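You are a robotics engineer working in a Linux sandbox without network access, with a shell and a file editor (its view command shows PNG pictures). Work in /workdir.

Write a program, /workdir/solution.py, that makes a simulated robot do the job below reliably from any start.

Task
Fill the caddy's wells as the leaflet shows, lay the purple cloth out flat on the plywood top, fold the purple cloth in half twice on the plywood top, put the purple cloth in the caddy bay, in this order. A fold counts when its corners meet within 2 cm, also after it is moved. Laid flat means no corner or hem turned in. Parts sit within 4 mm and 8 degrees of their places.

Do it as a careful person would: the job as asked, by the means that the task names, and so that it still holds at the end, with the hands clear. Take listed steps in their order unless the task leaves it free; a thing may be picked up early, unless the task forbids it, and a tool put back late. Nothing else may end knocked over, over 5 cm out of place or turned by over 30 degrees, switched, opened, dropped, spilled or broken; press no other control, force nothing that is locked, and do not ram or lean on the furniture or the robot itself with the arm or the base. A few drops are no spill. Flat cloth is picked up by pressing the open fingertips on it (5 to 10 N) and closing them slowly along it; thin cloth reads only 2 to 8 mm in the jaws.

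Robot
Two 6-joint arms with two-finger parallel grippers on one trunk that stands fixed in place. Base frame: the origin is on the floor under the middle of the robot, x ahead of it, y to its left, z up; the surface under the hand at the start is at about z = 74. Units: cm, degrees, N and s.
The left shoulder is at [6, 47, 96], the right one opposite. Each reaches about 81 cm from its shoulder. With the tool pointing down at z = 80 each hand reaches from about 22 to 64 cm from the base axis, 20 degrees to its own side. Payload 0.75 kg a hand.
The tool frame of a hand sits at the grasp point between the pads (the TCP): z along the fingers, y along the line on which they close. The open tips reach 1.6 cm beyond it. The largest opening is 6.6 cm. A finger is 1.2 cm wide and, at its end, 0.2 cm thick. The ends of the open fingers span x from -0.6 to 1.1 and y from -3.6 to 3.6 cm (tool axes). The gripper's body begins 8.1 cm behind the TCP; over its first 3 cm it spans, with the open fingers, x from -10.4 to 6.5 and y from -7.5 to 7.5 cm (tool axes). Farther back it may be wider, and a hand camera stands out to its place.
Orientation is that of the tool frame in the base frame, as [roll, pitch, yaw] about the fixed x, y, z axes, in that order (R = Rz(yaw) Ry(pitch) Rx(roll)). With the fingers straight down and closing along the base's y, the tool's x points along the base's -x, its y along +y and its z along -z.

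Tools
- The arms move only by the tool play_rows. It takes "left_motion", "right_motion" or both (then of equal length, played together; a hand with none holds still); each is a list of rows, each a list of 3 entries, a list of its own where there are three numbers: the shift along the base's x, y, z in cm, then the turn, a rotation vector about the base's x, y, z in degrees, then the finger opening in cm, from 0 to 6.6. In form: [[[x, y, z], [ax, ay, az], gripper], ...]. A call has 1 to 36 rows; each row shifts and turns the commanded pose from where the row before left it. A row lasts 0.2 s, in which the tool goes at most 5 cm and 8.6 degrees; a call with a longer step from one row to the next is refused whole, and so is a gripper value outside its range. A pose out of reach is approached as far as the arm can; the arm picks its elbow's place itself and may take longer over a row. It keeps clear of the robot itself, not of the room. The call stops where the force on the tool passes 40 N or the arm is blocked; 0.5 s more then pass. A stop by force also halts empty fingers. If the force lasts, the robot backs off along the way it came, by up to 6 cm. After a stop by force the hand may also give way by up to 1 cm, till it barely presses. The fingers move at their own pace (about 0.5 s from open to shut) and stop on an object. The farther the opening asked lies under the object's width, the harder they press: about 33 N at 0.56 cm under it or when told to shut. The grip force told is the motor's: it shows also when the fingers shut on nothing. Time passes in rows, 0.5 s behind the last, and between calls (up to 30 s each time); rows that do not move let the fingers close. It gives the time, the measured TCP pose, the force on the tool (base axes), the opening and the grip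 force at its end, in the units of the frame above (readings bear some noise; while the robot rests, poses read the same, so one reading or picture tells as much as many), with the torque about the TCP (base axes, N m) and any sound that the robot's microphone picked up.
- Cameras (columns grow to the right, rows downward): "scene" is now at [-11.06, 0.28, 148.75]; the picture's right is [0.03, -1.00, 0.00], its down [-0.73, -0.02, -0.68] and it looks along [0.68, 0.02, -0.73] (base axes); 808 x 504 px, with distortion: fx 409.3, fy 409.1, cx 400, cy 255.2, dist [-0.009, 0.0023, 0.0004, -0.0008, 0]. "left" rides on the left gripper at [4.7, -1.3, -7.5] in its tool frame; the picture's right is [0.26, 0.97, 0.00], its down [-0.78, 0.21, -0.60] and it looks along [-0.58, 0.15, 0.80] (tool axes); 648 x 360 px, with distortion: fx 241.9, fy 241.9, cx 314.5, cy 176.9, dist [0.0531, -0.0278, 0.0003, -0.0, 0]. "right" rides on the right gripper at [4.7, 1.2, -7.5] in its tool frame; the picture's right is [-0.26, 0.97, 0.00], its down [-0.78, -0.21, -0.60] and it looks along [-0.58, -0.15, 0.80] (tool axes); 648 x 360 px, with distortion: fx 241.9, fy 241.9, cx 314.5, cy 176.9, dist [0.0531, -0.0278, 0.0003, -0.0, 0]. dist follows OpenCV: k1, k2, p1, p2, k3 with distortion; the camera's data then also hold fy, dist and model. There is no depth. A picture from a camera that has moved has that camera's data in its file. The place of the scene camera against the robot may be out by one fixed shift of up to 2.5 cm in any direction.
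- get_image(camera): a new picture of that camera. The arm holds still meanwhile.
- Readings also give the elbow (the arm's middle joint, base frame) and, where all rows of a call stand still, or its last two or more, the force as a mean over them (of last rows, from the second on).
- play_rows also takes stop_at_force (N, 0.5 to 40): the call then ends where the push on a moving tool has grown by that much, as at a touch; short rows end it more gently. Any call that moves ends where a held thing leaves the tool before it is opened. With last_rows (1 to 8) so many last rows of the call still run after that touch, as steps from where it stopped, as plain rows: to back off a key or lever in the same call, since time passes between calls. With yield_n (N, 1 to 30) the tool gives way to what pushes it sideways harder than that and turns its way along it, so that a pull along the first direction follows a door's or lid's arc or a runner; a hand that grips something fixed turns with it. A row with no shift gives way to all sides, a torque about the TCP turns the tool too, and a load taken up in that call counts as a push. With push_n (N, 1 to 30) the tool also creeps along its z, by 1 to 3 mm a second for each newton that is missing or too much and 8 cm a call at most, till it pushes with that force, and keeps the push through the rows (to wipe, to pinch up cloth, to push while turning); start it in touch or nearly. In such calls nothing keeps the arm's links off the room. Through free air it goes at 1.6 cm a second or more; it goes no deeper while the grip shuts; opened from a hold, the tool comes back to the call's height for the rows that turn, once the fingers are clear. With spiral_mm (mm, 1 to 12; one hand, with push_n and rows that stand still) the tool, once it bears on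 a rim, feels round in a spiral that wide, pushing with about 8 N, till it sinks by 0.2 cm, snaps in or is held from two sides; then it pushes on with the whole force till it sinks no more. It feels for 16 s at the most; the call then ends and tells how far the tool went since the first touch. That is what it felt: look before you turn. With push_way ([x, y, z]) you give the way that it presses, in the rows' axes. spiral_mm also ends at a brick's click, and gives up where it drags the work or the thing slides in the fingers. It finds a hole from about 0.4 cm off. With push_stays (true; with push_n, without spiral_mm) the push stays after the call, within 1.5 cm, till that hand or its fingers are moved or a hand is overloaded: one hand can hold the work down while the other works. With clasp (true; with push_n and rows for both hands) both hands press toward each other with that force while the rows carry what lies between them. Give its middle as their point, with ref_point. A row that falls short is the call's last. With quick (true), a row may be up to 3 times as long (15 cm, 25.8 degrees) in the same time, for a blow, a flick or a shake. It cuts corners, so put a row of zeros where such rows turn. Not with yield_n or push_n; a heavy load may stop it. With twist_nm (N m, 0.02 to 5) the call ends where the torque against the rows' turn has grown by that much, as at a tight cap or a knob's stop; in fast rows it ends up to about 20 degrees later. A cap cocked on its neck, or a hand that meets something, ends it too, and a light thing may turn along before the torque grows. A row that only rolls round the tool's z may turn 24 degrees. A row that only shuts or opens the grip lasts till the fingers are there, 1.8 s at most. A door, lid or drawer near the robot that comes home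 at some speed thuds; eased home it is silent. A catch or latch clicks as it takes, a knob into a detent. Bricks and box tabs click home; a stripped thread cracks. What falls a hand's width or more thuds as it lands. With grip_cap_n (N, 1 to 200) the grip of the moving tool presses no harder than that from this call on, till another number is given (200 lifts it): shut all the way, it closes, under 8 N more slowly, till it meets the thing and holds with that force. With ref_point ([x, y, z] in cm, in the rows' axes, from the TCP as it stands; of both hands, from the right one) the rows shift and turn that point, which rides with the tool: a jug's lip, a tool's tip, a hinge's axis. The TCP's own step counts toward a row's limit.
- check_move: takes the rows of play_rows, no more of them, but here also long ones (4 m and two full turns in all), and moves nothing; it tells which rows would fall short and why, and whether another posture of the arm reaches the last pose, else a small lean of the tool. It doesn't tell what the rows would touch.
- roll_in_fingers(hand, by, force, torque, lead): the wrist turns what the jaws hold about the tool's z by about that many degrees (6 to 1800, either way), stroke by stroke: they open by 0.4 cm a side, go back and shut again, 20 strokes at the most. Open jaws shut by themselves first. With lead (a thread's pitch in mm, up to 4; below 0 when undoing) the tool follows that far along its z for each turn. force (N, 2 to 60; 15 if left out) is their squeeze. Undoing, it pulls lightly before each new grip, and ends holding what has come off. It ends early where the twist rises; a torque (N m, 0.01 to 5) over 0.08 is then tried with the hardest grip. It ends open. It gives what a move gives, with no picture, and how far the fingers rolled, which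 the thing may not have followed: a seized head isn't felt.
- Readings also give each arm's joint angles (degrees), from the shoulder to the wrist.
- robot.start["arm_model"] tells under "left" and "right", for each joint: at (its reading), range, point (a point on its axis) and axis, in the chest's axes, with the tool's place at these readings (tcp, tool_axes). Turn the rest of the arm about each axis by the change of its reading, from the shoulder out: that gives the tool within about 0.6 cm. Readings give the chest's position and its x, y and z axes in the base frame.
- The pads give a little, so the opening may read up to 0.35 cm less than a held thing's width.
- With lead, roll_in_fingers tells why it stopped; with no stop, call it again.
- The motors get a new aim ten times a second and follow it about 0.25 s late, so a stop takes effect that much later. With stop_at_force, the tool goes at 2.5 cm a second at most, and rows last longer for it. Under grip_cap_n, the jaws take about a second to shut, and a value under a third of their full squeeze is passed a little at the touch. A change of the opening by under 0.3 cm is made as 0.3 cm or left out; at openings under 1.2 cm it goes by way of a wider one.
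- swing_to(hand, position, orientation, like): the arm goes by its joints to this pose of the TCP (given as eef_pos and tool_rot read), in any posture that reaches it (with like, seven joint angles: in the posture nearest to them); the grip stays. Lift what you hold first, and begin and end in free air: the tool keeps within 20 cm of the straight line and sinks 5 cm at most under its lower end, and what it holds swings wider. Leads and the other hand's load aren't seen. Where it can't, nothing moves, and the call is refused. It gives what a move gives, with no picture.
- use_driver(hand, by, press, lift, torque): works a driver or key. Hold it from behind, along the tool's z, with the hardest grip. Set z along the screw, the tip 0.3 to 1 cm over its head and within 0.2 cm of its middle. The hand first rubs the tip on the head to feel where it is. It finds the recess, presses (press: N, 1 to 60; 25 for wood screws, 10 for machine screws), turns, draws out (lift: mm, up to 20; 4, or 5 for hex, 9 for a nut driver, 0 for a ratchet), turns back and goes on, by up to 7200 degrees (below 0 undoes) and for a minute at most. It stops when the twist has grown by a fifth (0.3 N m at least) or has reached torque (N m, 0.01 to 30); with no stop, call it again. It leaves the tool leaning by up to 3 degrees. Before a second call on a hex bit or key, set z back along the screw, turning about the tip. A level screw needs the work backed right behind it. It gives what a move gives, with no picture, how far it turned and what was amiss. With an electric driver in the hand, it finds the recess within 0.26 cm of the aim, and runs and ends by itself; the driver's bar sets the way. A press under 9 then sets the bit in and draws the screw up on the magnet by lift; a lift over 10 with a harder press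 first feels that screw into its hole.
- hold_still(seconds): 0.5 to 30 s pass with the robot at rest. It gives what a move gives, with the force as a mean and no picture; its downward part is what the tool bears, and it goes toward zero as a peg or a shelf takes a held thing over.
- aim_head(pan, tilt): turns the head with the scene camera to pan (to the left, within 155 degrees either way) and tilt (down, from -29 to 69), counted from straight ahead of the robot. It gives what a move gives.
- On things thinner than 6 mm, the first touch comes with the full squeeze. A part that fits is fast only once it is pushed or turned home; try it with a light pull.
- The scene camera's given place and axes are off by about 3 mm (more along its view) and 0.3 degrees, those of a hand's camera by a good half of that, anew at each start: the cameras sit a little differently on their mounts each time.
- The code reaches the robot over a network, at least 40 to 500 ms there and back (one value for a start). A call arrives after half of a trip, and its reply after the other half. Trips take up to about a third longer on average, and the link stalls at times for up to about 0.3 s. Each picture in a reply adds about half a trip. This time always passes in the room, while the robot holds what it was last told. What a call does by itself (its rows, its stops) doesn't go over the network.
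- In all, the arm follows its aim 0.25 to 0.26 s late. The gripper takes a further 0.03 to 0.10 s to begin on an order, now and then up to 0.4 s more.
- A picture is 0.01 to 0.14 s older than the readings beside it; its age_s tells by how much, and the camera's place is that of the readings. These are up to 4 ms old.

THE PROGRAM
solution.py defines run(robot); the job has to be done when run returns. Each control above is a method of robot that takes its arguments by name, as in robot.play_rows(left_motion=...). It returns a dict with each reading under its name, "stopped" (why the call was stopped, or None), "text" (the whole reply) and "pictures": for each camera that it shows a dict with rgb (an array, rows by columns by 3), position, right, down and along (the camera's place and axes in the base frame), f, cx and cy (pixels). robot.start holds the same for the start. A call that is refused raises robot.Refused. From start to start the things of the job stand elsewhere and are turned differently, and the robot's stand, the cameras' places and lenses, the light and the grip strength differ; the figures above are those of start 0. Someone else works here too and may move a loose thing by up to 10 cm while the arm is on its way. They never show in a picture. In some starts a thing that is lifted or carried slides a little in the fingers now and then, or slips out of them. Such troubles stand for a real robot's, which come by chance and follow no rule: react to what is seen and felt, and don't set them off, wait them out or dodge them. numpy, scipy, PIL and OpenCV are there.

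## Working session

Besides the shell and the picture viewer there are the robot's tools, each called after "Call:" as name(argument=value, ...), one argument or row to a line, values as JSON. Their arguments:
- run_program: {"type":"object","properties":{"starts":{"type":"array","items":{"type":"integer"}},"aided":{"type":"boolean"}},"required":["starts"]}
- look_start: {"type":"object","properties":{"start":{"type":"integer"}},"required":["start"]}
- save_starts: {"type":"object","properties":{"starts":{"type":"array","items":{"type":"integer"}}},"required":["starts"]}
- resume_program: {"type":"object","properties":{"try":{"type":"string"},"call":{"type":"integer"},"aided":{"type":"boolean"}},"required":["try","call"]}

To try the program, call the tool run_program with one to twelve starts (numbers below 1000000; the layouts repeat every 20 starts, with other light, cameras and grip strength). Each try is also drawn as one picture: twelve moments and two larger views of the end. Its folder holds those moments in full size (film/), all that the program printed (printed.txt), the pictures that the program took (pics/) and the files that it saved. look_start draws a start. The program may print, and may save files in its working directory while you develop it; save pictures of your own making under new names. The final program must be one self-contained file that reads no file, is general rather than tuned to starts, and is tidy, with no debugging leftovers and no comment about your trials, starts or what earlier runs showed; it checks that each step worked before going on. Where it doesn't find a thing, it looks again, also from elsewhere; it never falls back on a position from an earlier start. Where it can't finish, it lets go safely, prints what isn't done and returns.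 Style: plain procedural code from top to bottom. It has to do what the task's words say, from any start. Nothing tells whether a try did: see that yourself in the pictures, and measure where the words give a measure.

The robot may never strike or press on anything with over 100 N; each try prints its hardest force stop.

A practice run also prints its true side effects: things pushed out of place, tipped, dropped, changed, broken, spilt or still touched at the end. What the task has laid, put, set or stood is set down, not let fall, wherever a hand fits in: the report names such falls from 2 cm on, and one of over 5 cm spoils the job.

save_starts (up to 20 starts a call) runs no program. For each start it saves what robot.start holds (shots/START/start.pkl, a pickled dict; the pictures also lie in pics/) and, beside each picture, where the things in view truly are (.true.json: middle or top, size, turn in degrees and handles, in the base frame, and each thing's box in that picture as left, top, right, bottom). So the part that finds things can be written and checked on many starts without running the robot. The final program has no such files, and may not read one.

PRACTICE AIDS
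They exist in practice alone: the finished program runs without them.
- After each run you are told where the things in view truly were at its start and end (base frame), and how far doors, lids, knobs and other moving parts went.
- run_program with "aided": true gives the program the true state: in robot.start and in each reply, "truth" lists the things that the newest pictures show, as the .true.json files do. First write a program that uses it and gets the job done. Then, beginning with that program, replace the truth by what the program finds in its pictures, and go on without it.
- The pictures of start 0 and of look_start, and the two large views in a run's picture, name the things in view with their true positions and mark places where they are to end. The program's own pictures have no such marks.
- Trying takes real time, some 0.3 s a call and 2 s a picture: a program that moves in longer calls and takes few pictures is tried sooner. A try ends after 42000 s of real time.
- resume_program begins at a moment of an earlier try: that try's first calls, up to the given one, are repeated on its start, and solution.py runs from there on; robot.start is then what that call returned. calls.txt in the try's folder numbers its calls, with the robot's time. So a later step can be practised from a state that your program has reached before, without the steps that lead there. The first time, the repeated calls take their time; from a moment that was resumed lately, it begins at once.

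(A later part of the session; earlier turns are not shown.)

```bash
cd /workdir && for s in 15 3; do echo "== $s"; grep -v "search\|sighting\|arrive\|pushed\| load \| well \|refine\|entry\| left \|at grasp\|out of reach" runs/021_start$s/log.txt | sed "s/'caddy', //; s/, / /g" | cut -c1-200 | head -60; done
```

```text
== 15
[3 4 12] caddy [35.72 -13.37 74.0] -0.13 335 0.82
[20 30 73] track caddy [0.01 0.0 0.0] -0.16 335 0.82
[20 30 77] survey {'blue': ([-0.02 -0.48 0.0] 0 0) 'red': ([0.08 -0.08 0.0] 0 9) 'teal': ([-0.08 0.01 0.0] 0 0) 'green': ([-0.08 0.01 0.0] 0 -5) 'orange': ([0.12 0.01 0.0] 0 0) 'tin': ([0.28 -0.48 0.0
[20 30 78] plan tin {'cost': 2.5122065512652374 'grasp': (4.05 -8 0) 'turn': 315 'spot': None} least 0.25 1.89
[24 37 94] approached tin ([-0.04 -0.22 0.24] 0 0)
[26 40 100] closed 5.48 5.62
[38 74 211] seated? tin [-0.14 -0.27 0.07] [0.67 -1.26 0.06] 32 0.37 true ([0.09 -0.02 -0.0] 0 0 [35.3 -15.7] -90.0)
[43 79 225] track caddy [-0.68 -0.66 0.0] -0.47 300 0.74
[43 79 228] survey {'blue': ([-0.02 -0.23 0.0] 0 0) 'red': ([0.08 -0.08 0.0] 0 -6) 'teal': ([0.08 -0.08 0.0] 0 0) 'green': ([-0.08 0.01 0.0] 0 -5) 'orange': ([0.28 -0.08 0.0] 0 0) 'tin': ([0.58 -0.08 
[43 79 230] plan tin {'cost': 3.2555479952261708 'grasp': (4.25 0 45) 'turn': 0 'spot': None} least 1.53 1.65
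[54 97 274] track caddy [0.01 -0.0 0.0] -0.47 293 0.83
[54 97 277] survey {'blue': ([-0.02 -0.48 0.0] 0 0) 'red': ([0.08 -0.08 0.0] 0 -6) 'teal': ([-0.08 0.01 0.0] 0 0) 'green': ([0.08 -0.08 0.0] 0 -5) 'orange': ([0.28 -0.33 0.0] 0 0) 'tin': ([0.58 -0.08 
[54 97 277] plan tin {'cost': 3.2555479952261708 'grasp': (4.25 0 45) 'turn': 0 'spot': None} least 1.53 1.65
[64 114 314] track caddy [0.01 -0.0 0.0] -0.47 290 0.82
[64 114 316] survey {'blue': ([-0.02 -0.48 0.0] 0 0) 'red': ([0.08 -0.08 0.0] 0 -6) 'teal': ([0.08 -0.08 0.0] 0 0) 'green': ([0.08 -0.08 0.0] 0 -5) 'orange': ([0.28 -0.33 0.0] 0 0) 'tin': ([0.75 -0.16
[64 114 317] plan tin {'cost': 3.256590492553754 'grasp': (4.25 0 45) 'turn': 0 'spot': None} least 1.53 1.65
[74 130 359] track caddy [0.01 0.0 0.0] -0.48 293 0.83
[74 130 360] survey {'blue': ([-0.02 -0.48 0.0] 0 0) 'red': ([0.08 -0.08 0.0] 0 -6) 'teal': ([-0.08 0.01 0.0] 0 0) 'green': ([0.08 -0.08 0.0] 0 -5) 'orange': ([0.28 -0.33 0.0] 0 0) 'tin': ([0.58 -0.08
[74 130 362] plan blue {'cost': 2.5914999977403417 'grasp': (6.3999999999999995 0 15) 'turn': 15 'spot': None} least 0.0 2.59
[78 138 381] approached blue ([-0.06 -0.12 0.23] 0 0)
[80 142 389] closed 4.36 4.48
[91 172 497] seated? blue [-0.13 -0.2 0.04] [-0.82 0.48 0.06] 84 0.79 true ([-0.11 -0.09 0.0] 1 0 [35.3 -15.7] -90.0)
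[91 172 499] plan green {'cost': 2.356108240669034 'grasp': (4.3999999999999995 0 270) 'turn': 180 'spot': None} least 0.04 2.12
[98 183 539] track caddy [9.42 -22.15 0.0] -48.23 288 0.05
[98 183 540] survey {'red': ([0.13 -0.03 0.0] 0 4) 'teal': ([0.43 -0.53 0.0] 0 0) 'green': ([0.53 -0.33 0.0] 0 -11) 'orange': ([-0.02 -0.23 0.0] 0 0) 'tin': ([1.32 -0.79 -0.4] 0 0) 'white': ([1.58 -0.
[98 183 541] plan green {'cost': 2.3162984194354337 'grasp': (4.3999999999999995 0 270) 'turn': 180 'spot': None} least 0.01 2.06
[100 189 557] plan green {'cost': 2.23886435377156 'grasp': (4.3999999999999995 0 270) 'turn': 180 'spot': None} least 0.09 2.06
[107 197 579] approached green ([-0.03 -0.21 0.08] 0 -1)
[110 202 592] closed 3.63 3.8
[122 235 718] seated? green [0.03 0.13 0.27] [0.63 -0.25 -1.97] 93 0.99 true ([-0.08 -0.01 0.0] 0 -3 [44.8 -37.4] -138.0)
[122 235 720] plan red {'cost': 2.5625412808538695 'grasp': (5.000000000000001 0 180) 'turn': 180 'spot': None} least 0.04 2.19
[129 244 744] approached red ([-0.1 -0.22 0.15] 0 1)
[132 249 754] closed 4.95 5.0
[143 283 869] STOPPED ['right'] stopped in row 4 (right hand): it sank and bears again or is held from two sides; the commanded pose is now the measured one [(array([ 53.8 -36.6  80. ]) array([-8.6 -1
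[147 287 882] seated? red [0.19 0.14 -0.46] [1.42 -3.69 0.21] 37 0.46 true ([0.08 0.07 -0.0] 0 -1 [44.1 -37.5] -137.0)
[147 287 885] plan teal {'cost': 2.8403595247677083 'grasp': (5.2 0 0) 'turn': 300 'spot': None} least 0.01 2.76
[152 295 905] approached teal ([-0.07 -0.19 0.11] 0 0)
[154 299 915] closed 3.17 3.39
[162 321 993] STOPPED ['right'] stopped in row 4 (right hand): it sank and bears again or is held from two sides; the commanded pose is now the measured one [(array([ 48.9 -40.8  80.1]) array([-4.1 -1
[166 324 1006] seated? teal [0.07 -0.02 0.12] [-0.76 0.51 0.07] 85 0.96 true ([0.09 0.16 0.0] 0 0 [44.3 -37.4] -137.0)
[166 324 1006] plan white {'cost': 2.0280176575552433 'grasp': (4.05 0 180) 'turn': 180 'spot': None} least 0.15 1.88
[166 324 1006] cross right 0 4 3.39 2.0
[168 328 1016] plan white {'cost': 2.8892182910856468 'grasp': (4.05 0 0) 'turn': 0 'spot': None} least 0.82 1.88
[174 337 1038] approached white ([-0.03 -0.22 0.04] 0 0)
[177 341 1048] closed 2.08 2.2
[178 342 1053] cross right 0 4 2.4 2.0
[185 363 1127] STOPPED ['right'] stopped in row 4 (right hand): it sank and bears again or is held from two sides; the commanded pose is now the measured one [(array([ 42.7 -46.7  79.4]) array([-0.1  
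[189 367 1138] seated? white [-0.06 0.01 0.15] [0.43 -0.24 0.1] 28 1.0 true ([-0.02 0.03 -0.0] 0 0 [44.3 -37.4] -137.0)
[189 367 1139] plan orange {'cost': 2.5744137047880855 'grasp': (6.25 0 30) 'turn': 30 'spot': None} least 0.01 2.14
[193 373 1155] approached orange ([-0.1 -0.14 0.17] 0 0)
[195 376 1163] closed 1.95 2.1
[206 406 1295] seated? orange [0.04 0.12 0.04] [0.26 -0.17 0.01] 52 0.95 true ([-0.03 0.1 -0.0] 0 0 [44.3 -37.4] -137.0)
[208 409 1303] END {'orange' 'white' 'blue' 'teal' 'red' 'green'} [([-0.01 -0.17 -0.0] 0 0 [44.3 -37.4] -137.0) ([-0.09 0.07 0.0] 0 0 'caddy' [44.3 -37.4] -137.0) ([0.0 -0.02 0.0] 0 -2 'caddy' [44.3 -
== 3
[3 4 12] caddy [37.64 -4.82 74.0] -0.14 346 0.89
[20 31 85] track caddy [-0.0 0.0 0.0] -0.13 347 0.89
[20 31 87] survey {'blue': ([-0.19 0.02 0.0] 0 0) 'red': ([0.11 -0.38 0.0] 0 -12) 'teal': ([-0.14 -0.13 0.0] 0 0) 'green': ([0.16 0.02 0.0] 0 2) 'orange': ([0.46 -0.14 0.0] 0 0) 'tin': ([0.71 -0.13 0.
[20 31 88] plan tin {'cost': 3.303044613952309 'grasp': (4.25 24 105) 'turn': 300 'spot': None} least 0.11 2.2
[30 49 131] track caddy [-0.0 0.0 0.0] -0.12 348 0.89
[30 49 134] survey {'blue': ([-0.19 0.02 0.0] 0 0) 'red': ([-0.39 -0.38 0.0] 0 -12) 'teal': ([-0.14 -0.13 0.0] 0 0) 'green': ([0.16 0.02 0.0] 0 2) 'orange': ([0.58 -0.1 0.0] 0 0) 'tin': ([0.31 -0.18 0
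[30 49 135] plan tin {'cost': 2.7210731788491533 'grasp': (4.25 24 15) 'turn': 30 'spot': None} least 0.19 2.2
[35 58 155] approached tin ([-0.0 -0.2 -0.01] 0 0)
[37 61 163] closed 5.55 5.62
[62 118 372] seated? tin [-0.42 0.12 0.07] [0.18 0.12 0.02] 105 0.95 true ([-0.1 -0.04 -0.0] 0 0 [35.8 -5.0] -89.0)
[62 118 374] plan blue {'cost': 3.301868099832306 'grasp': (6.3999999999999995 16 15) 'turn': 30 'spot': None} least 0.04 2.91
[62 118 374] cross right 0 4 2.4 2.0
[69 128 398] approached blue ([-0.08 -0.14 0.15] 0 0)
[71 132 409] closed 4.36 4.48
[84 167 530] seated? blue [-0.17 0.19 0.08] [0.11 0.28 0.04] 99 0.86 true ([-0.12 0.18 0.0] 0 0 [35.9 -4.9] -89.0)
[84 167 532] plan green {'cost': 2.2502662989184885 'grasp': (4.3999999999999995 0 0) 'turn': 90 'spot': None} least 0.01 2.08
[92 176 557] approached green ([-0.12 -0.08 0.15] 0 -1)
[95 182 570] closed 3.67 3.8
[111 218 708] seated? green [-0.18 -0.21 0.06] [-1.12 -0.68 0.96] 40 0.56 true ([0.0 -0.07 0.0] 0 0 [35.5 -5.0] -90.0)
[111 218 709] plan red {'cost': 3.2851937482994975 'grasp': (5.000000000000001 16 270) 'turn': 180 'spot': None} least 0.04 2.76
[113 223 721] plan red {'cost': 3.177259961625248 'grasp': (5.000000000000001 16 270) 'turn': 180 'spot': None} least 0.04 2.76
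[121 230 746] approached red ([-0.07 -0.13 0.11] 0 1)
[124 236 759] closed 2.55 2.6
[125 237 764] cross right 0 4 2.97 2.0
[171 352 1216] track caddy [-0.54 -0.25 0.0] -0.17 206 0.75
[171 352 1216] survey {'red': ([0.41 -0.28 -0.4] 90 0) 'teal': ([-0.14 -0.13 0.0] 0 0) 'orange': ([-0.04 0.02 0.0] 0 0) 'white': ([-0.14 -0.18 0.0] 0 9)}
[171 352 1216] plan red {'cost': inf 'grasp': (5.000000000000001 -16 0) 'turn': 0 'spot': None} least inf 2.68
[176 359 1237] track caddy [-0.0 -0.0 0.0] -0.13 192 0.81
[176 359 1238] survey {'red': ([0.41 -0.28 -0.4] 90 0) 'teal': ([-0.14 -0.13 0.0] 0 0) 'orange': ([-0.04 0.02 0.0] 0 0) 'white': ([-0.14 -0.18 0.0] 0 9)}
[176 359 1238] plan red {'cost': inf 'grasp': (5.000000000000001 -16 0) 'turn': 0 'spot': None} least inf 2.68
[181 366 1258] track caddy [-0.01 -0.0 0.0] -0.14 192 0.81
[181 366 1258] survey {'red': ([0.41 -0.28 -0.4] 90 0) 'teal': ([-0.14 -0.13 0.0] 0 0) 'orange': ([-0.04 0.02 0.0] 0 0) 'white': ([-0.14 -0.18 0.0] 0 9)}
[181 366 1259] plan red {'cost': inf 'grasp': (5.000000000000001 -16 0) 'turn': 0 'spot': None} least inf 2.68
[186 373 1280] track caddy [-0.01 -0.0 0.0] -0.12 191 0.81
[186 373 1281] survey {'red': ([0.41 -0.28 -0.4] 90 0) 'teal': ([-0.14 -0.13 0.0] 0 0) 'orange': ([-0.04 0.02 0.0] 0 0) 'white': ([-0.14 -0.18 0.0] 0 9)}
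[186 373 1282] plan teal {'cost': 2.2368423550568965 'grasp': (5.2 0 45) 'turn': 345 'spot': None} least 0.03 2.18
[193 383 1309] approached teal ([-0.11 -0.08 0.18] 0 0)
[196 388 1323] closed 3.19 3.39
[207 419 1478] seated? teal [-0.13 0.17 0.07] [0.07 0.77 0.02] 85 0.98 true ([-0.1 -0.01 0.0] 0 0 [35.5 -5.1] -89.0)
[207 419 1478] plan white {'cost': 2.178334582722472 'grasp': (4.05 0 0) 'turn': 0 'spot': None} least 0.21 1.86
[215 428 1502] approached white ([0.03 -0.01 0.09] 0 1)
[218 433 1513] closed 2.11 2.2
[236 500 1832] STOPPED ['right'] stopped in row 4 (right hand): it sank and bears again or is held from two sides; the commanded pose is now the measured one [(array([ 44.8 -14.1  78.9]) array([3.4 3.
[240 503 1852] seated? white [-0.04 -0.1 0.2] [0.76 -0.25 -0.27] 12 0.38 true ([-0.15 0.02 -0.0] 0 -1 [35.5 -5.9] -89.0)
[245 509 1873] track caddy [-0.1 2.6 0.0] 0.52 98 0.44
[245 509 1874] survey {'red': ([0.91 -0.08 -0.4] 90 0) 'orange': ([0.21 0.02 0.0] 0 0) 'white': ([1.06 -0.28 -0.4] 0 -15)}
[245 509 1875] plan white {'cost': 2.4890040711838046 'grasp': (4.8 0 180) 'turn': 180 'spot': None} least 0.22 1.87
[247 515 1892] plan white {'cost': 2.4253011808622533 'grasp': (4.8 0 180) 'turn': 180 'spot': None} least 0.26 1.87
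[252 520 1907] approached white ([0.27 -0.15 -0.33] 0 4)
[254 523 1921] closed 2.13 2.2
[296 630 2418] track caddy [-0.48 -4.36 0.0] -0.46 238 0.21
[296 630 2419] survey {'red': ([0.81 -0.08 -0.4] 90 0) 'orange': ([-0.04 0.02 0.0] 0 0) 'white': ([0.86 -0.38 -3.0] 0 -15)}
[296 630 2419] plan white {'cost': 35.194363785869236 'grasp': (4.8 -16 0) 'turn': 180 'spot': None} least 32.23 1.86
[303 646 2460] track caddy [-0.04 0.01 0.0] -0.36 144 0.74
[303 646 2461] survey {'red': ([0.81 -0.08 -0.4] 90 0) 'orange': ([-0.04 0.02 0.0] 0 0) 'white': ([1.11 -0.38 -3.0] 0 -15)}
[303 646 2462] plan white {'cost': 53.73741505889791 'grasp': (4.8 -16 0) 'turn': 180 'spot': None} least 50.77 1.86
[310 661 2508] track caddy [-0.04 0.01 0.0] -0.37 145 0.74
[310 661 2508] survey {'red': ([0.81 -0.08 -0.4] 90 0) 'orange': ([-0.04 0.02 0.0] 0 0) 'white': ([1.36 -0.38 -3.0] 0 -15)}
[310 661 2510] plan orange {'cost': 7.022701215197711 'grasp': (6.25 16 30) 'turn': 0 'spot': None} least 0.01 6.11
[319 673 2539] approached orange ([-0.06 -0.18 0.04] 0 0)
```

```bash
cd /workdir && ls && cat src/ORDER && wc -l src/*.py && cat src/base.py src/motion.py
```

```text
__pycache__
cv.py
dev0.py
exp_c1.py
exp_c2.py
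exp_c3.py
exp_c4.py
exp_c5.py
exp_cal.py
exp_common.py
exp_common2.py
exp_common3.py
exp_common4.py
exp_common5.py
exp_f1.py
exp_f2.py
exp_f3.py
exp_f4.py
exp_f5.py
exp_f6.py
exp_f7.py
exp_f8.py
exp_fine.py
exp_i1.py
exp_m1.py
fake.py
fake2.py
fake3.py
fv.py
jobat.py
lib0.py
mk.sh
mkres.py
mont.py
pics
pp.py
pv.py
runlib.py
runs
sc.py
shots
sm.py
solution.py
src
start0
t1.py
t10.py
t11.py
t12.py
t13.py
t14.py
t15.py
t16.py
t17.py
t18.py
t19.py
t2.py
t20.py
t21.py
t22.py
t23.py
t24.py
t25.py
t3.py
t4.py
t5.py
t6.py
t7.py
t8.py
t9.py
tcal.py
tmp
tv.py
txt.py
base camera colours caddy items room partsee motion calib grasp fill clothsee
  188 src/base.py
  153 src/caddy.py
   76 src/calib.py
  139 src/camera.py
  100 src/clothsee.py
   47 src/colours.py
   69 src/dev.py
  262 src/fill.py
  101 src/grasp.py
  119 src/items.py
  217 src/motion.py
  187 src/partsee.py
  140 src/room.py
 1798 total
import math

import cv2
import numpy as np
from scipy import ndimage
from scipy.optimize import least_squares
from scipy.spatial.transform import Rotation

# ---------------------------------------------------------------- geometry

TOOL_DOWN = np.diag([-1.0, 1.0, -1.0])
MIRROR = np.diag([1.0, -1.0, 1.0])
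UP = np.array([0.0, 0.0, 1.0])


def rot_x(deg):
    c, s = math.cos(math.radians(deg)), math.sin(math.radians(deg))
    return np.array([[1, 0, 0], [0, c, -s], [0, s, c]])


def rot_y(deg):
    c, s = math.cos(math.radians(deg)), math.sin(math.radians(deg))
    return np.array([[c, 0, s], [0, 1, 0], [-s, 0, c]])


def rot_z(deg):
    c, s = math.cos(math.radians(deg)), math.sin(math.radians(deg))
    return np.array([[c, -s, 0], [s, c, 0], [0, 0, 1]])


def rot_vec(deg):
    """Rotation matrix of a rotation vector given in degrees."""
    return cv2.Rodrigues(np.radians(np.asarray(deg, float)))[0]


def vec_rot(matrix):
    """Rotation vector, in degrees, of a rotation matrix."""
    return Rotation.from_matrix(matrix).as_rotvec(degrees=True)


def tool_rot(azimuth, tilt=0.0):
    """Tool orientation: fingers down, leaning by tilt toward azimuth, closing across it."""
    return rot_z(azimuth) @ rot_y(-tilt) @ TOOL_DOWN


def wrap(deg, period=360.0):
    return (deg + period / 2) % period - period / 2


def heading(vector):
    return math.degrees(math.atan2(vector[1], vector[0]))


def direction(deg):
    return np.array([math.cos(math.radians(deg)), math.sin(math.radians(deg))])


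def unit(vector):
    vector = np.asarray(vector, float)
    return vector / max(np.linalg.norm(vector), 1e-9)


def at_height(xy, z):
    return np.array([xy[0], xy[1], z], float)


def turned(points, deg):
    return np.asarray(points, float) @ rot_z(deg)[:2, :2].T


def box_corners(middle, yaw, size):
    return middle + turned(np.array([[1, 1], [-1, 1], [-1, -1], [1, -1]]) * np.asarray(size) / 2, yaw)


def lattice(*ranges):
    """All combinations of the given coordinates, one point to a row."""
    return np.stack(np.meshgrid(*ranges, indexing="ij"), -1).reshape(-1, len(ranges)).astype(float)


def box_distance(points, low, high):
    """Signed distance from points to the box between two corners."""
    gaps = np.maximum(np.subtract(low, points), np.subtract(points, high))
    return np.linalg.norm(np.maximum(gaps, 0), axis=-1) + np.minimum(gaps.max(-1), 0)


# -------------------------------------------------------------- kinematics

SHOULDER = {"left": np.array([6.0, 47.0, 96.0]), "right": np.array([6.0, -47.0, 96.0])}
UPPER_ARM, FOREARM, HAND_LENGTH, ELBOW_OFFSET = 30.594, 30.0, 20.0, 11.31
JOINT_LOW = np.array([-100.0, -70.0, 33.0, -115.0, 14.0, -168.0])
JOINT_HIGH = np.array([100.0, 66.0, 165.0, 115.0, 120.0, 168.0])
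TOOL_IN_WRIST = np.array([[0.0, 0.0, 1.0], [0.0, 1.0, 0.0], [-1.0, 0.0, 0.0]])


def arm_points(hand, q):
    """Elbow, wrist, TCP and tool orientation for the six joint angles."""
    waist = rot_z(q[0])
    elbow = waist @ rot_y(q[1] + ELBOW_OFFSET)[:, 2] * UPPER_ARM
    forearm = waist @ rot_y(q[1] + q[2] - 90)
    wrist = elbow + forearm[:, 0] * FOREARM
    rot = forearm @ rot_x(q[3]) @ rot_y(q[4]) @ rot_x(q[5]) @ TOOL_IN_WRIST
    points = np.array([elbow, wrist, wrist + rot[:, 2] * HAND_LENGTH])
    if hand == "left":
        points, rot = points @ MIRROR, MIRROR @ rot @ MIRROR
    return points + SHOULDER[hand], rot


def forward(hand, q):
    points, rot = arm_points(hand, q)
    return points[2], rot


def inverse(hand, pos, rot):
    """Joint angles of the elbow-up, wrist-bent-down posture; out of reach, the arm comes out straight."""
    wrist = pos - rot[:, 2] * HAND_LENGTH - SHOULDER[hand]
    if hand == "left":
        wrist, rot = MIRROR @ wrist, MIRROR @ rot @ MIRROR
    reach = math.sqrt(wrist @ wrist)
    waist = heading(wrist)
    rise = math.degrees(math.asin(wrist[2] / reach))
    reach = min(max(reach, 2.0), UPPER_ARM + FOREARM - 1e-6)
    at_shoulder = math.degrees(math.acos((UPPER_ARM ** 2 + reach ** 2 - FOREARM ** 2) / (2 * UPPER_ARM * reach)))
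    at_wrist = math.degrees(math.acos((FOREARM ** 2 + reach ** 2 - UPPER_ARM ** 2) / (2 * FOREARM * reach)))
    shoulder = 90 - rise - at_shoulder - ELBOW_OFFSET
    dip = at_wrist - rise
    m = (rot_z(waist) @ rot_y(dip)).T @ rot @ TOOL_IN_WRIST.T
    return np.array([waist, shoulder, dip + 90 - shoulder,
                     math.degrees(math.atan2(m[1, 0], -m[2, 0])),
                     math.degrees(math.acos(min(1.0, max(-1.0, m[0, 0])))),
                     math.degrees(math.atan2(m[0, 1], m[0, 2]))])


def reading(reply, hand):
    """TCP position and orientation as the motors read them."""
    rot = Rotation.from_euler("xyz", reply[hand + "_tool_rot"], degrees=True).as_matrix()
    return np.array(reply[hand + "_eef_pos"], float), rot


def joint_margin(q):
    """Degrees left to the nearest bound of the joints' comfortable range."""
    return float(min(np.min(q - JOINT_LOW), np.min(JOINT_HIGH - q)))


# An arm's errors: six joint zeros, shift and lean of its foot, three link lengths, shift and turn of its camera.
ERROR_SPREAD = np.array([0.9, 0.5, 0.5, 2.5, 2.5, 2.5, 1.5, 1.5, 0.5, 0.35, 0.35,
                         0.15, 0.15, 0.12, 0.1, 0.1, 0.1, 0.15, 0.15, 0.15])


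def true_pose(hand, errors, q):
    """Where the tool truly is when the motors read the joint angles q."""
    (elbow, wrist, tcp), rot = arm_points(hand, q + errors[:6])
    foot = SHOULDER[hand]
    tcp = tcp + errors[11] * (elbow - foot) / UPPER_ARM + errors[12] * (wrist - elbow) / FOREARM + errors[13] * rot[:, 2]
    lean = rot_x(errors[9]) @ rot_y(errors[10])
    return foot + lean @ (tcp - foot) + errors[6:9], lean @ rot


def joints_for(hand, errors, pos, rot):
    """The joint readings at which the tool truly has this pose."""
    lean = rot_x(errors[9]) @ rot_y(errors[10])
    rot = lean.T @ rot
    pos = SHOULDER[hand] + lean.T @ (pos - errors[6:9] - SHOULDER[hand]) - errors[13] * rot[:, 2]
    (elbow, wrist, _), _ = arm_points(hand, inverse(hand, pos, rot))
    pos = pos - errors[11] * (elbow - SHOULDER[hand]) / UPPER_ARM - errors[12] * (wrist - elbow) / FOREARM
    return inverse(hand, pos, rot) - errors[:6]


def true_camera(hand, errors, q, mount):
    """True place and axes of the hand's camera."""
    pos, rot = true_pose(hand, errors, q)
    return pos + rot @ (mount[0] + errors[14:17]), mount[1] @ (rot @ rot_vec(errors[17:20])).T


def fit_errors(hand, errors, mount, sightings):
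    """The arm's errors that best explain where its camera was found to be."""
    def misses(values):
        parts = [values / ERROR_SPREAD]
        for q, pos, axes, weight in sightings:
            cam_pos, cam_axes = true_camera(hand, values, q, mount)
            turn = np.degrees(cv2.Rodrigues(cam_axes.T @ axes)[0].ravel())
            parts.append(weight @ np.r_[cam_pos - pos, turn])
        return np.concatenate(parts)

    for _ in range(3):
        now = misses(errors)
        slopes = np.stack([(misses(errors + 1e-4 * e) - now) / 1e-4 for e in np.eye(len(errors))], 1)
        errors = errors - np.linalg.lstsq(slopes, now, rcond=None)[0]
    return errors, np.linalg.norm(misses(errors)[len(errors):].reshape(-1, 6), axis=1)


# ------------------------------------------------------------------ moving

HANDS = ("left", "right")
PARK = {"left": np.array([28.0, 58.0, 106.0]), "right": np.array([28.0, -62.0, 106.0])}
FULL_OPEN, LONGEST_REACH = 6.6, 59.6
TIP = np.array([0.65, 0.0, 1.55])


def take_readings(job, reply):
    for hand in HANDS:
        pos, rot = reading(reply, hand)
        job[hand].update(read=(pos, rot), q=inverse(hand, pos, rot), opening=reply[hand + "_opening"],
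                         force=np.array(reply[hand + "_contact_force"], float))
    job["time"] = reply["t"]


def new_job(robot):
    job = {"robot": robot, "table": 74.0, "light": {}, "loose": {}, "seated": set(), "leaflet": None}
    for hand in HANDS:
        pos, rot = reading(robot.start, hand)
        cam = camera_of(robot.start["pictures"][hand])
        job[hand] = {"aim": (pos, rot), "grip": FULL_OPEN, "errors": np.zeros(len(ERROR_SPREAD)), "sightings": [],
                     "mount": (rot.T @ (cam["pos"] - pos), cam["axes"] @ rot)}
    take_readings(job, robot.start)
    return job


def tool_pose(job, hand):
    return true_pose(hand, job[hand]["errors"], job[hand]["q"])


def aimed_pose(job, hand):
    return true_pose(hand, job[hand]["errors"], inverse(hand, *job[hand]["aim"]))


def joints_at(job, hand, pos, rot):
    return joints_for(hand, job[hand]["errors"], np.asarray(pos, float), rot)


def play_together(job, motions, **options):
    """Play rows on one or both hands and keep track of the commanded poses. Gives why it stopped early, or None."""
    for first in range(0, len(next(iter(motions.values()))), 36):
        chunks = {hand: rows[first:first + 36] for hand, rows in motions.items()}
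        reply = job["robot"].play_rows(**options, **{
            hand + "_motion": [[[float(v) for v in shift], [float(v) for v in turn], float(grip)]
                               for shift, turn, grip in rows] for hand, rows in chunks.items()})
        take_readings(job, reply)
        job["text"] = reply["text"]
        stopped = reply["stopped"] or ("out of reach" if "out of reach" in reply["text"] else None)
        for hand, rows in chunks.items():
            arm = job[hand]
            pos, rot = arm["aim"]
            for shift, turn, _ in rows:
                pos, rot = pos + shift, rot_vec(turn) @ rot
            if "push_n" in options:
                pos = at_height(pos, arm["read"][0][2])
            astray = stopped or "spiral_mm" in options or np.linalg.norm(pos - arm["read"][0]) > 6.0
            arm.update(aim=arm["read"] if astray else (pos, rot), grip=rows[-1][2])
            if astray and not stopped and "push_n" not in options: note("ASTRAY", hand, pos, arm["read"][0])  # DEV
        if stopped:
            note("STOPPED", list(motions), stopped, [(tool_pose(job, h)[0].round(1), job[h]["force"]) for h in motions])
            return stopped
    return None


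def play(job, hand, rows, **options):
    return play_together(job, {hand: rows}, **options)


def still_rows(grip, count):
    return [(np.zeros(3), np.zeros(3), grip)] * count


def leg_poses(hand, start_q, goal_q, count):
    """Poses along a straight line of the TCP, the tool turning as the joints would, kept within the arm's reach."""
    start, goal = forward(hand, start_q)[0], forward(hand, goal_q)[0]
    poses = []
    for share in np.arange(1, count + 1) / count:
        rot = forward(hand, start_q + (goal_q - start_q) * share)[1]
        pos = start + (goal - start) * share
        wrist = pos - rot[:, 2] * HAND_LENGTH - SHOULDER[hand]
        poses.append((pos - unit(wrist) * max(0.0, np.linalg.norm(wrist) - LONGEST_REACH), rot))
    return poses


def leg_rows(hand, aim, goal_q, count, grip):
    poses = [aim] + leg_poses(hand, inverse(hand, *aim), goal_q, count)
    return [(b[0] - a[0], vec_rot(b[1] @ a[1].T), grip) for a, b in zip(poses, poses[1:])], poses[-1]


def move_together(job, paths, grips=None, step=4.0, turn=7.5, rest=0, **options):
    """Take one or both tools through lists of true poses, leg by leg, with at most step cm and turn degrees a row."""
    grips = {hand: job[hand]["grip"] for hand in paths} | (grips or {})
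    aims = {hand: job[hand]["aim"] for hand in paths}
    motions = {hand: [] for hand in paths}
    for goals in zip(*paths.values()):
        joints = {hand: joints_at(job, hand, *goal) for hand, goal in zip(paths, goals)}
        count = 1
        while True:
            legs = {hand: leg_rows(hand, aims[hand], joints[hand], count, grips[hand]) for hand in paths}
            excess = max(max(np.linalg.norm(shift) / step, np.linalg.norm(swing) / turn)
                         for rows, _ in legs.values() for shift, swing, _ in rows)
            if excess <= 1.0 or count > 200:
                break
            count = max(count + 1, int(count * excess))
        for hand, (rows, aim) in legs.items():
            motions[hand] += rows
            aims[hand] = aim
    return play_together(job, {hand: rows + still_rows(grips[hand], rest) for hand, rows in motions.items()}, **options)


def move(job, hand, poses, grip=None, **options):
    return move_together(job, {hand: poses}, None if grip is None else {hand: grip}, **options)


def set_grip(job, hand, grip, rows=2, **options):
    return play(job, hand, still_rows(grip, rows), **options)


def resync(job, hands, gain=1.0):
    """Count further moves from where the resting hands have got to, which takes out their lag."""
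    for hand in hands:
        (pos, rot), (read_pos, read_rot) = job[hand]["aim"], job[hand]["read"]
        job[hand]["aim"] = (pos + gain * (read_pos - pos), rot_vec(gain * vec_rot(read_rot @ rot.T)) @ rot)


def arrive(job, poses, tolerance, tries=3, **options):
    """Bring the hands to these poses, correcting until they are within tolerance of them in the level."""
    for _ in range(tries):
        stopped = move_together(job, {hand: [pose] for hand, pose in poses.items()}, rest=2, **options)
        miss = max(np.linalg.norm((tool_pose(job, hand)[0] - pose[0])[:2]) for hand, pose in poses.items())
        note("arrive", [(tool_pose(job, hand)[0] - pose[0]).round(2).tolist() for hand, pose in poses.items()])
        resync(job, poses, 0.8)
        if miss < tolerance or stopped:
            break
    return miss


def raised(pose, height):
    return pose[0] + height * UP, pose[1]


def backed(pose, distance):
    return pose[0] - distance * pose[1][:, 2], pose[1]


def joint_path(job, hand, start, goal):
    """Poses from start to goal along which every joint turns evenly."""
    first, last = joints_at(job, hand, *start), joints_at(job, hand, *goal)
    probes = [forward(hand, first + (last - first) * share) for share in np.linspace(0, 1, 9)]
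    count = max(max(np.linalg.norm(b[0] - a[0]) / 4.2, np.linalg.norm(vec_rot(b[1] @ a[1].T)) / 7.6)
                for a, b in zip(probes, probes[1:])) * 8
    shares = np.linspace(0, 1, int(count) + 2)[1:]
    return [true_pose(hand, job[hand]["errors"], first + (last - first) * share) for share in shares]


def path_clearance(job, poses, points, without=None):
    placed = np.array([pos + points @ rot.T for pos, rot in poses])
    return np.minimum(clearance(job, placed, without), ground_clearance(job, placed)).min(1)


def cross_to(job, hand, goal, grip=None, load=None, rest=0):
    """Take the hand to goal through free air, round or over what is in the way; load is a held part and its pose."""
    points = hand_points(job[hand]["opening"] if load else FULL_OPEN)
    if load:
        points = np.vstack([points] + [load[1] + piece_corners(piece) @ load[2].T for piece in PARTS[load[0]]])
    start = aimed_pose(job, hand)
    wanted = min(2.0, *(path_clearance(job, [start, goal], points, load and load[0]) - 0.1))
    halfway = true_pose(hand, job[hand]["errors"], (joints_at(job, hand, *start) + joints_at(job, hand, *goal)) / 2)
    best = (-np.inf,)
    for back, up, ends in ((0, 0, 0), (0, 4, 0), (5, 3, 0), (4, 8, 4), (10, 4, 0), (10, 10, 7), (16, 8, 3)):
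        middle = (np.maximum(halfway[0] + [-back, 0, up], [24, -np.inf, 0]), halfway[1])
        stops = [start] + [raised(start, ends)] * (ends > 0) + [middle] * (up > 0) + [raised(goal, ends)] * (ends > 0) + [goal]
        poses = [pose for a, b in zip(stops, stops[1:]) for pose in joint_path(job, hand, a, b)]
        least = path_clearance(job, poses, points, load and load[0]).min()
        best = max(best, (least, poses), key=lambda choice: choice[0])
        if least >= wanted:
            break
    if best[0] < wanted or up: note("cross", hand, back, up, best[0], wanted)  # DEV
    return move(job, hand, best[1], grip, step=4.9, turn=8.4, rest=rest)


def park(job, hand):
    pose = aimed_pose(job, hand)
    if pose[0][2] < job["table"] + 12:
        move(job, hand, [backed(pose, 3), raised(backed(pose, 6), job["table"] + 8 - pose[0][2])])
    cross_to(job, hand, (PARK[hand], tool_rot(0)))


def hand_look(job, hand):
    """A new picture from the hand's camera, placed by what is known of the arm's errors."""
    arm = job[hand]
    cam = camera_of(job["robot"].get_image(camera=hand)["pictures"][hand])
    rot = cam["axes"].T @ arm["mount"][1]
    pos = cam["pos"] - rot @ arm["mount"][0]
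    arm.update(read=(pos, rot), q=inverse(hand, pos, rot))
    cam.update(hidden=finger_mask(cam, pos, rot, arm["opening"]), q=arm["q"], hand=hand, light=job["light"].get(hand))
    return placed_camera(job, cam)


def placed_camera(job, cam):
    arm = job[cam["hand"]]
    pos, axes = true_camera(cam["hand"], arm["errors"], cam["q"], arm["mount"])
    return dict(cam, pos=pos, axes=axes)


def scene_look(job):
    cam = camera_of(job["robot"].get_image(camera="scene")["pictures"]["scene"])
    return dict(moved(cam, job["scene_error"]), light=job["light"].get("scene"))


def viewing_pose(job, hand, target, distance, rot):
    """The tool pose at which the hand's camera sees target clear of the fingers."""
    eye = job[hand]["mount"][0]
    return np.asarray(target, float) - rot @ (unit([-0.3, -0.08 * eye[1], 0.95]) * distance + eye), rot
```

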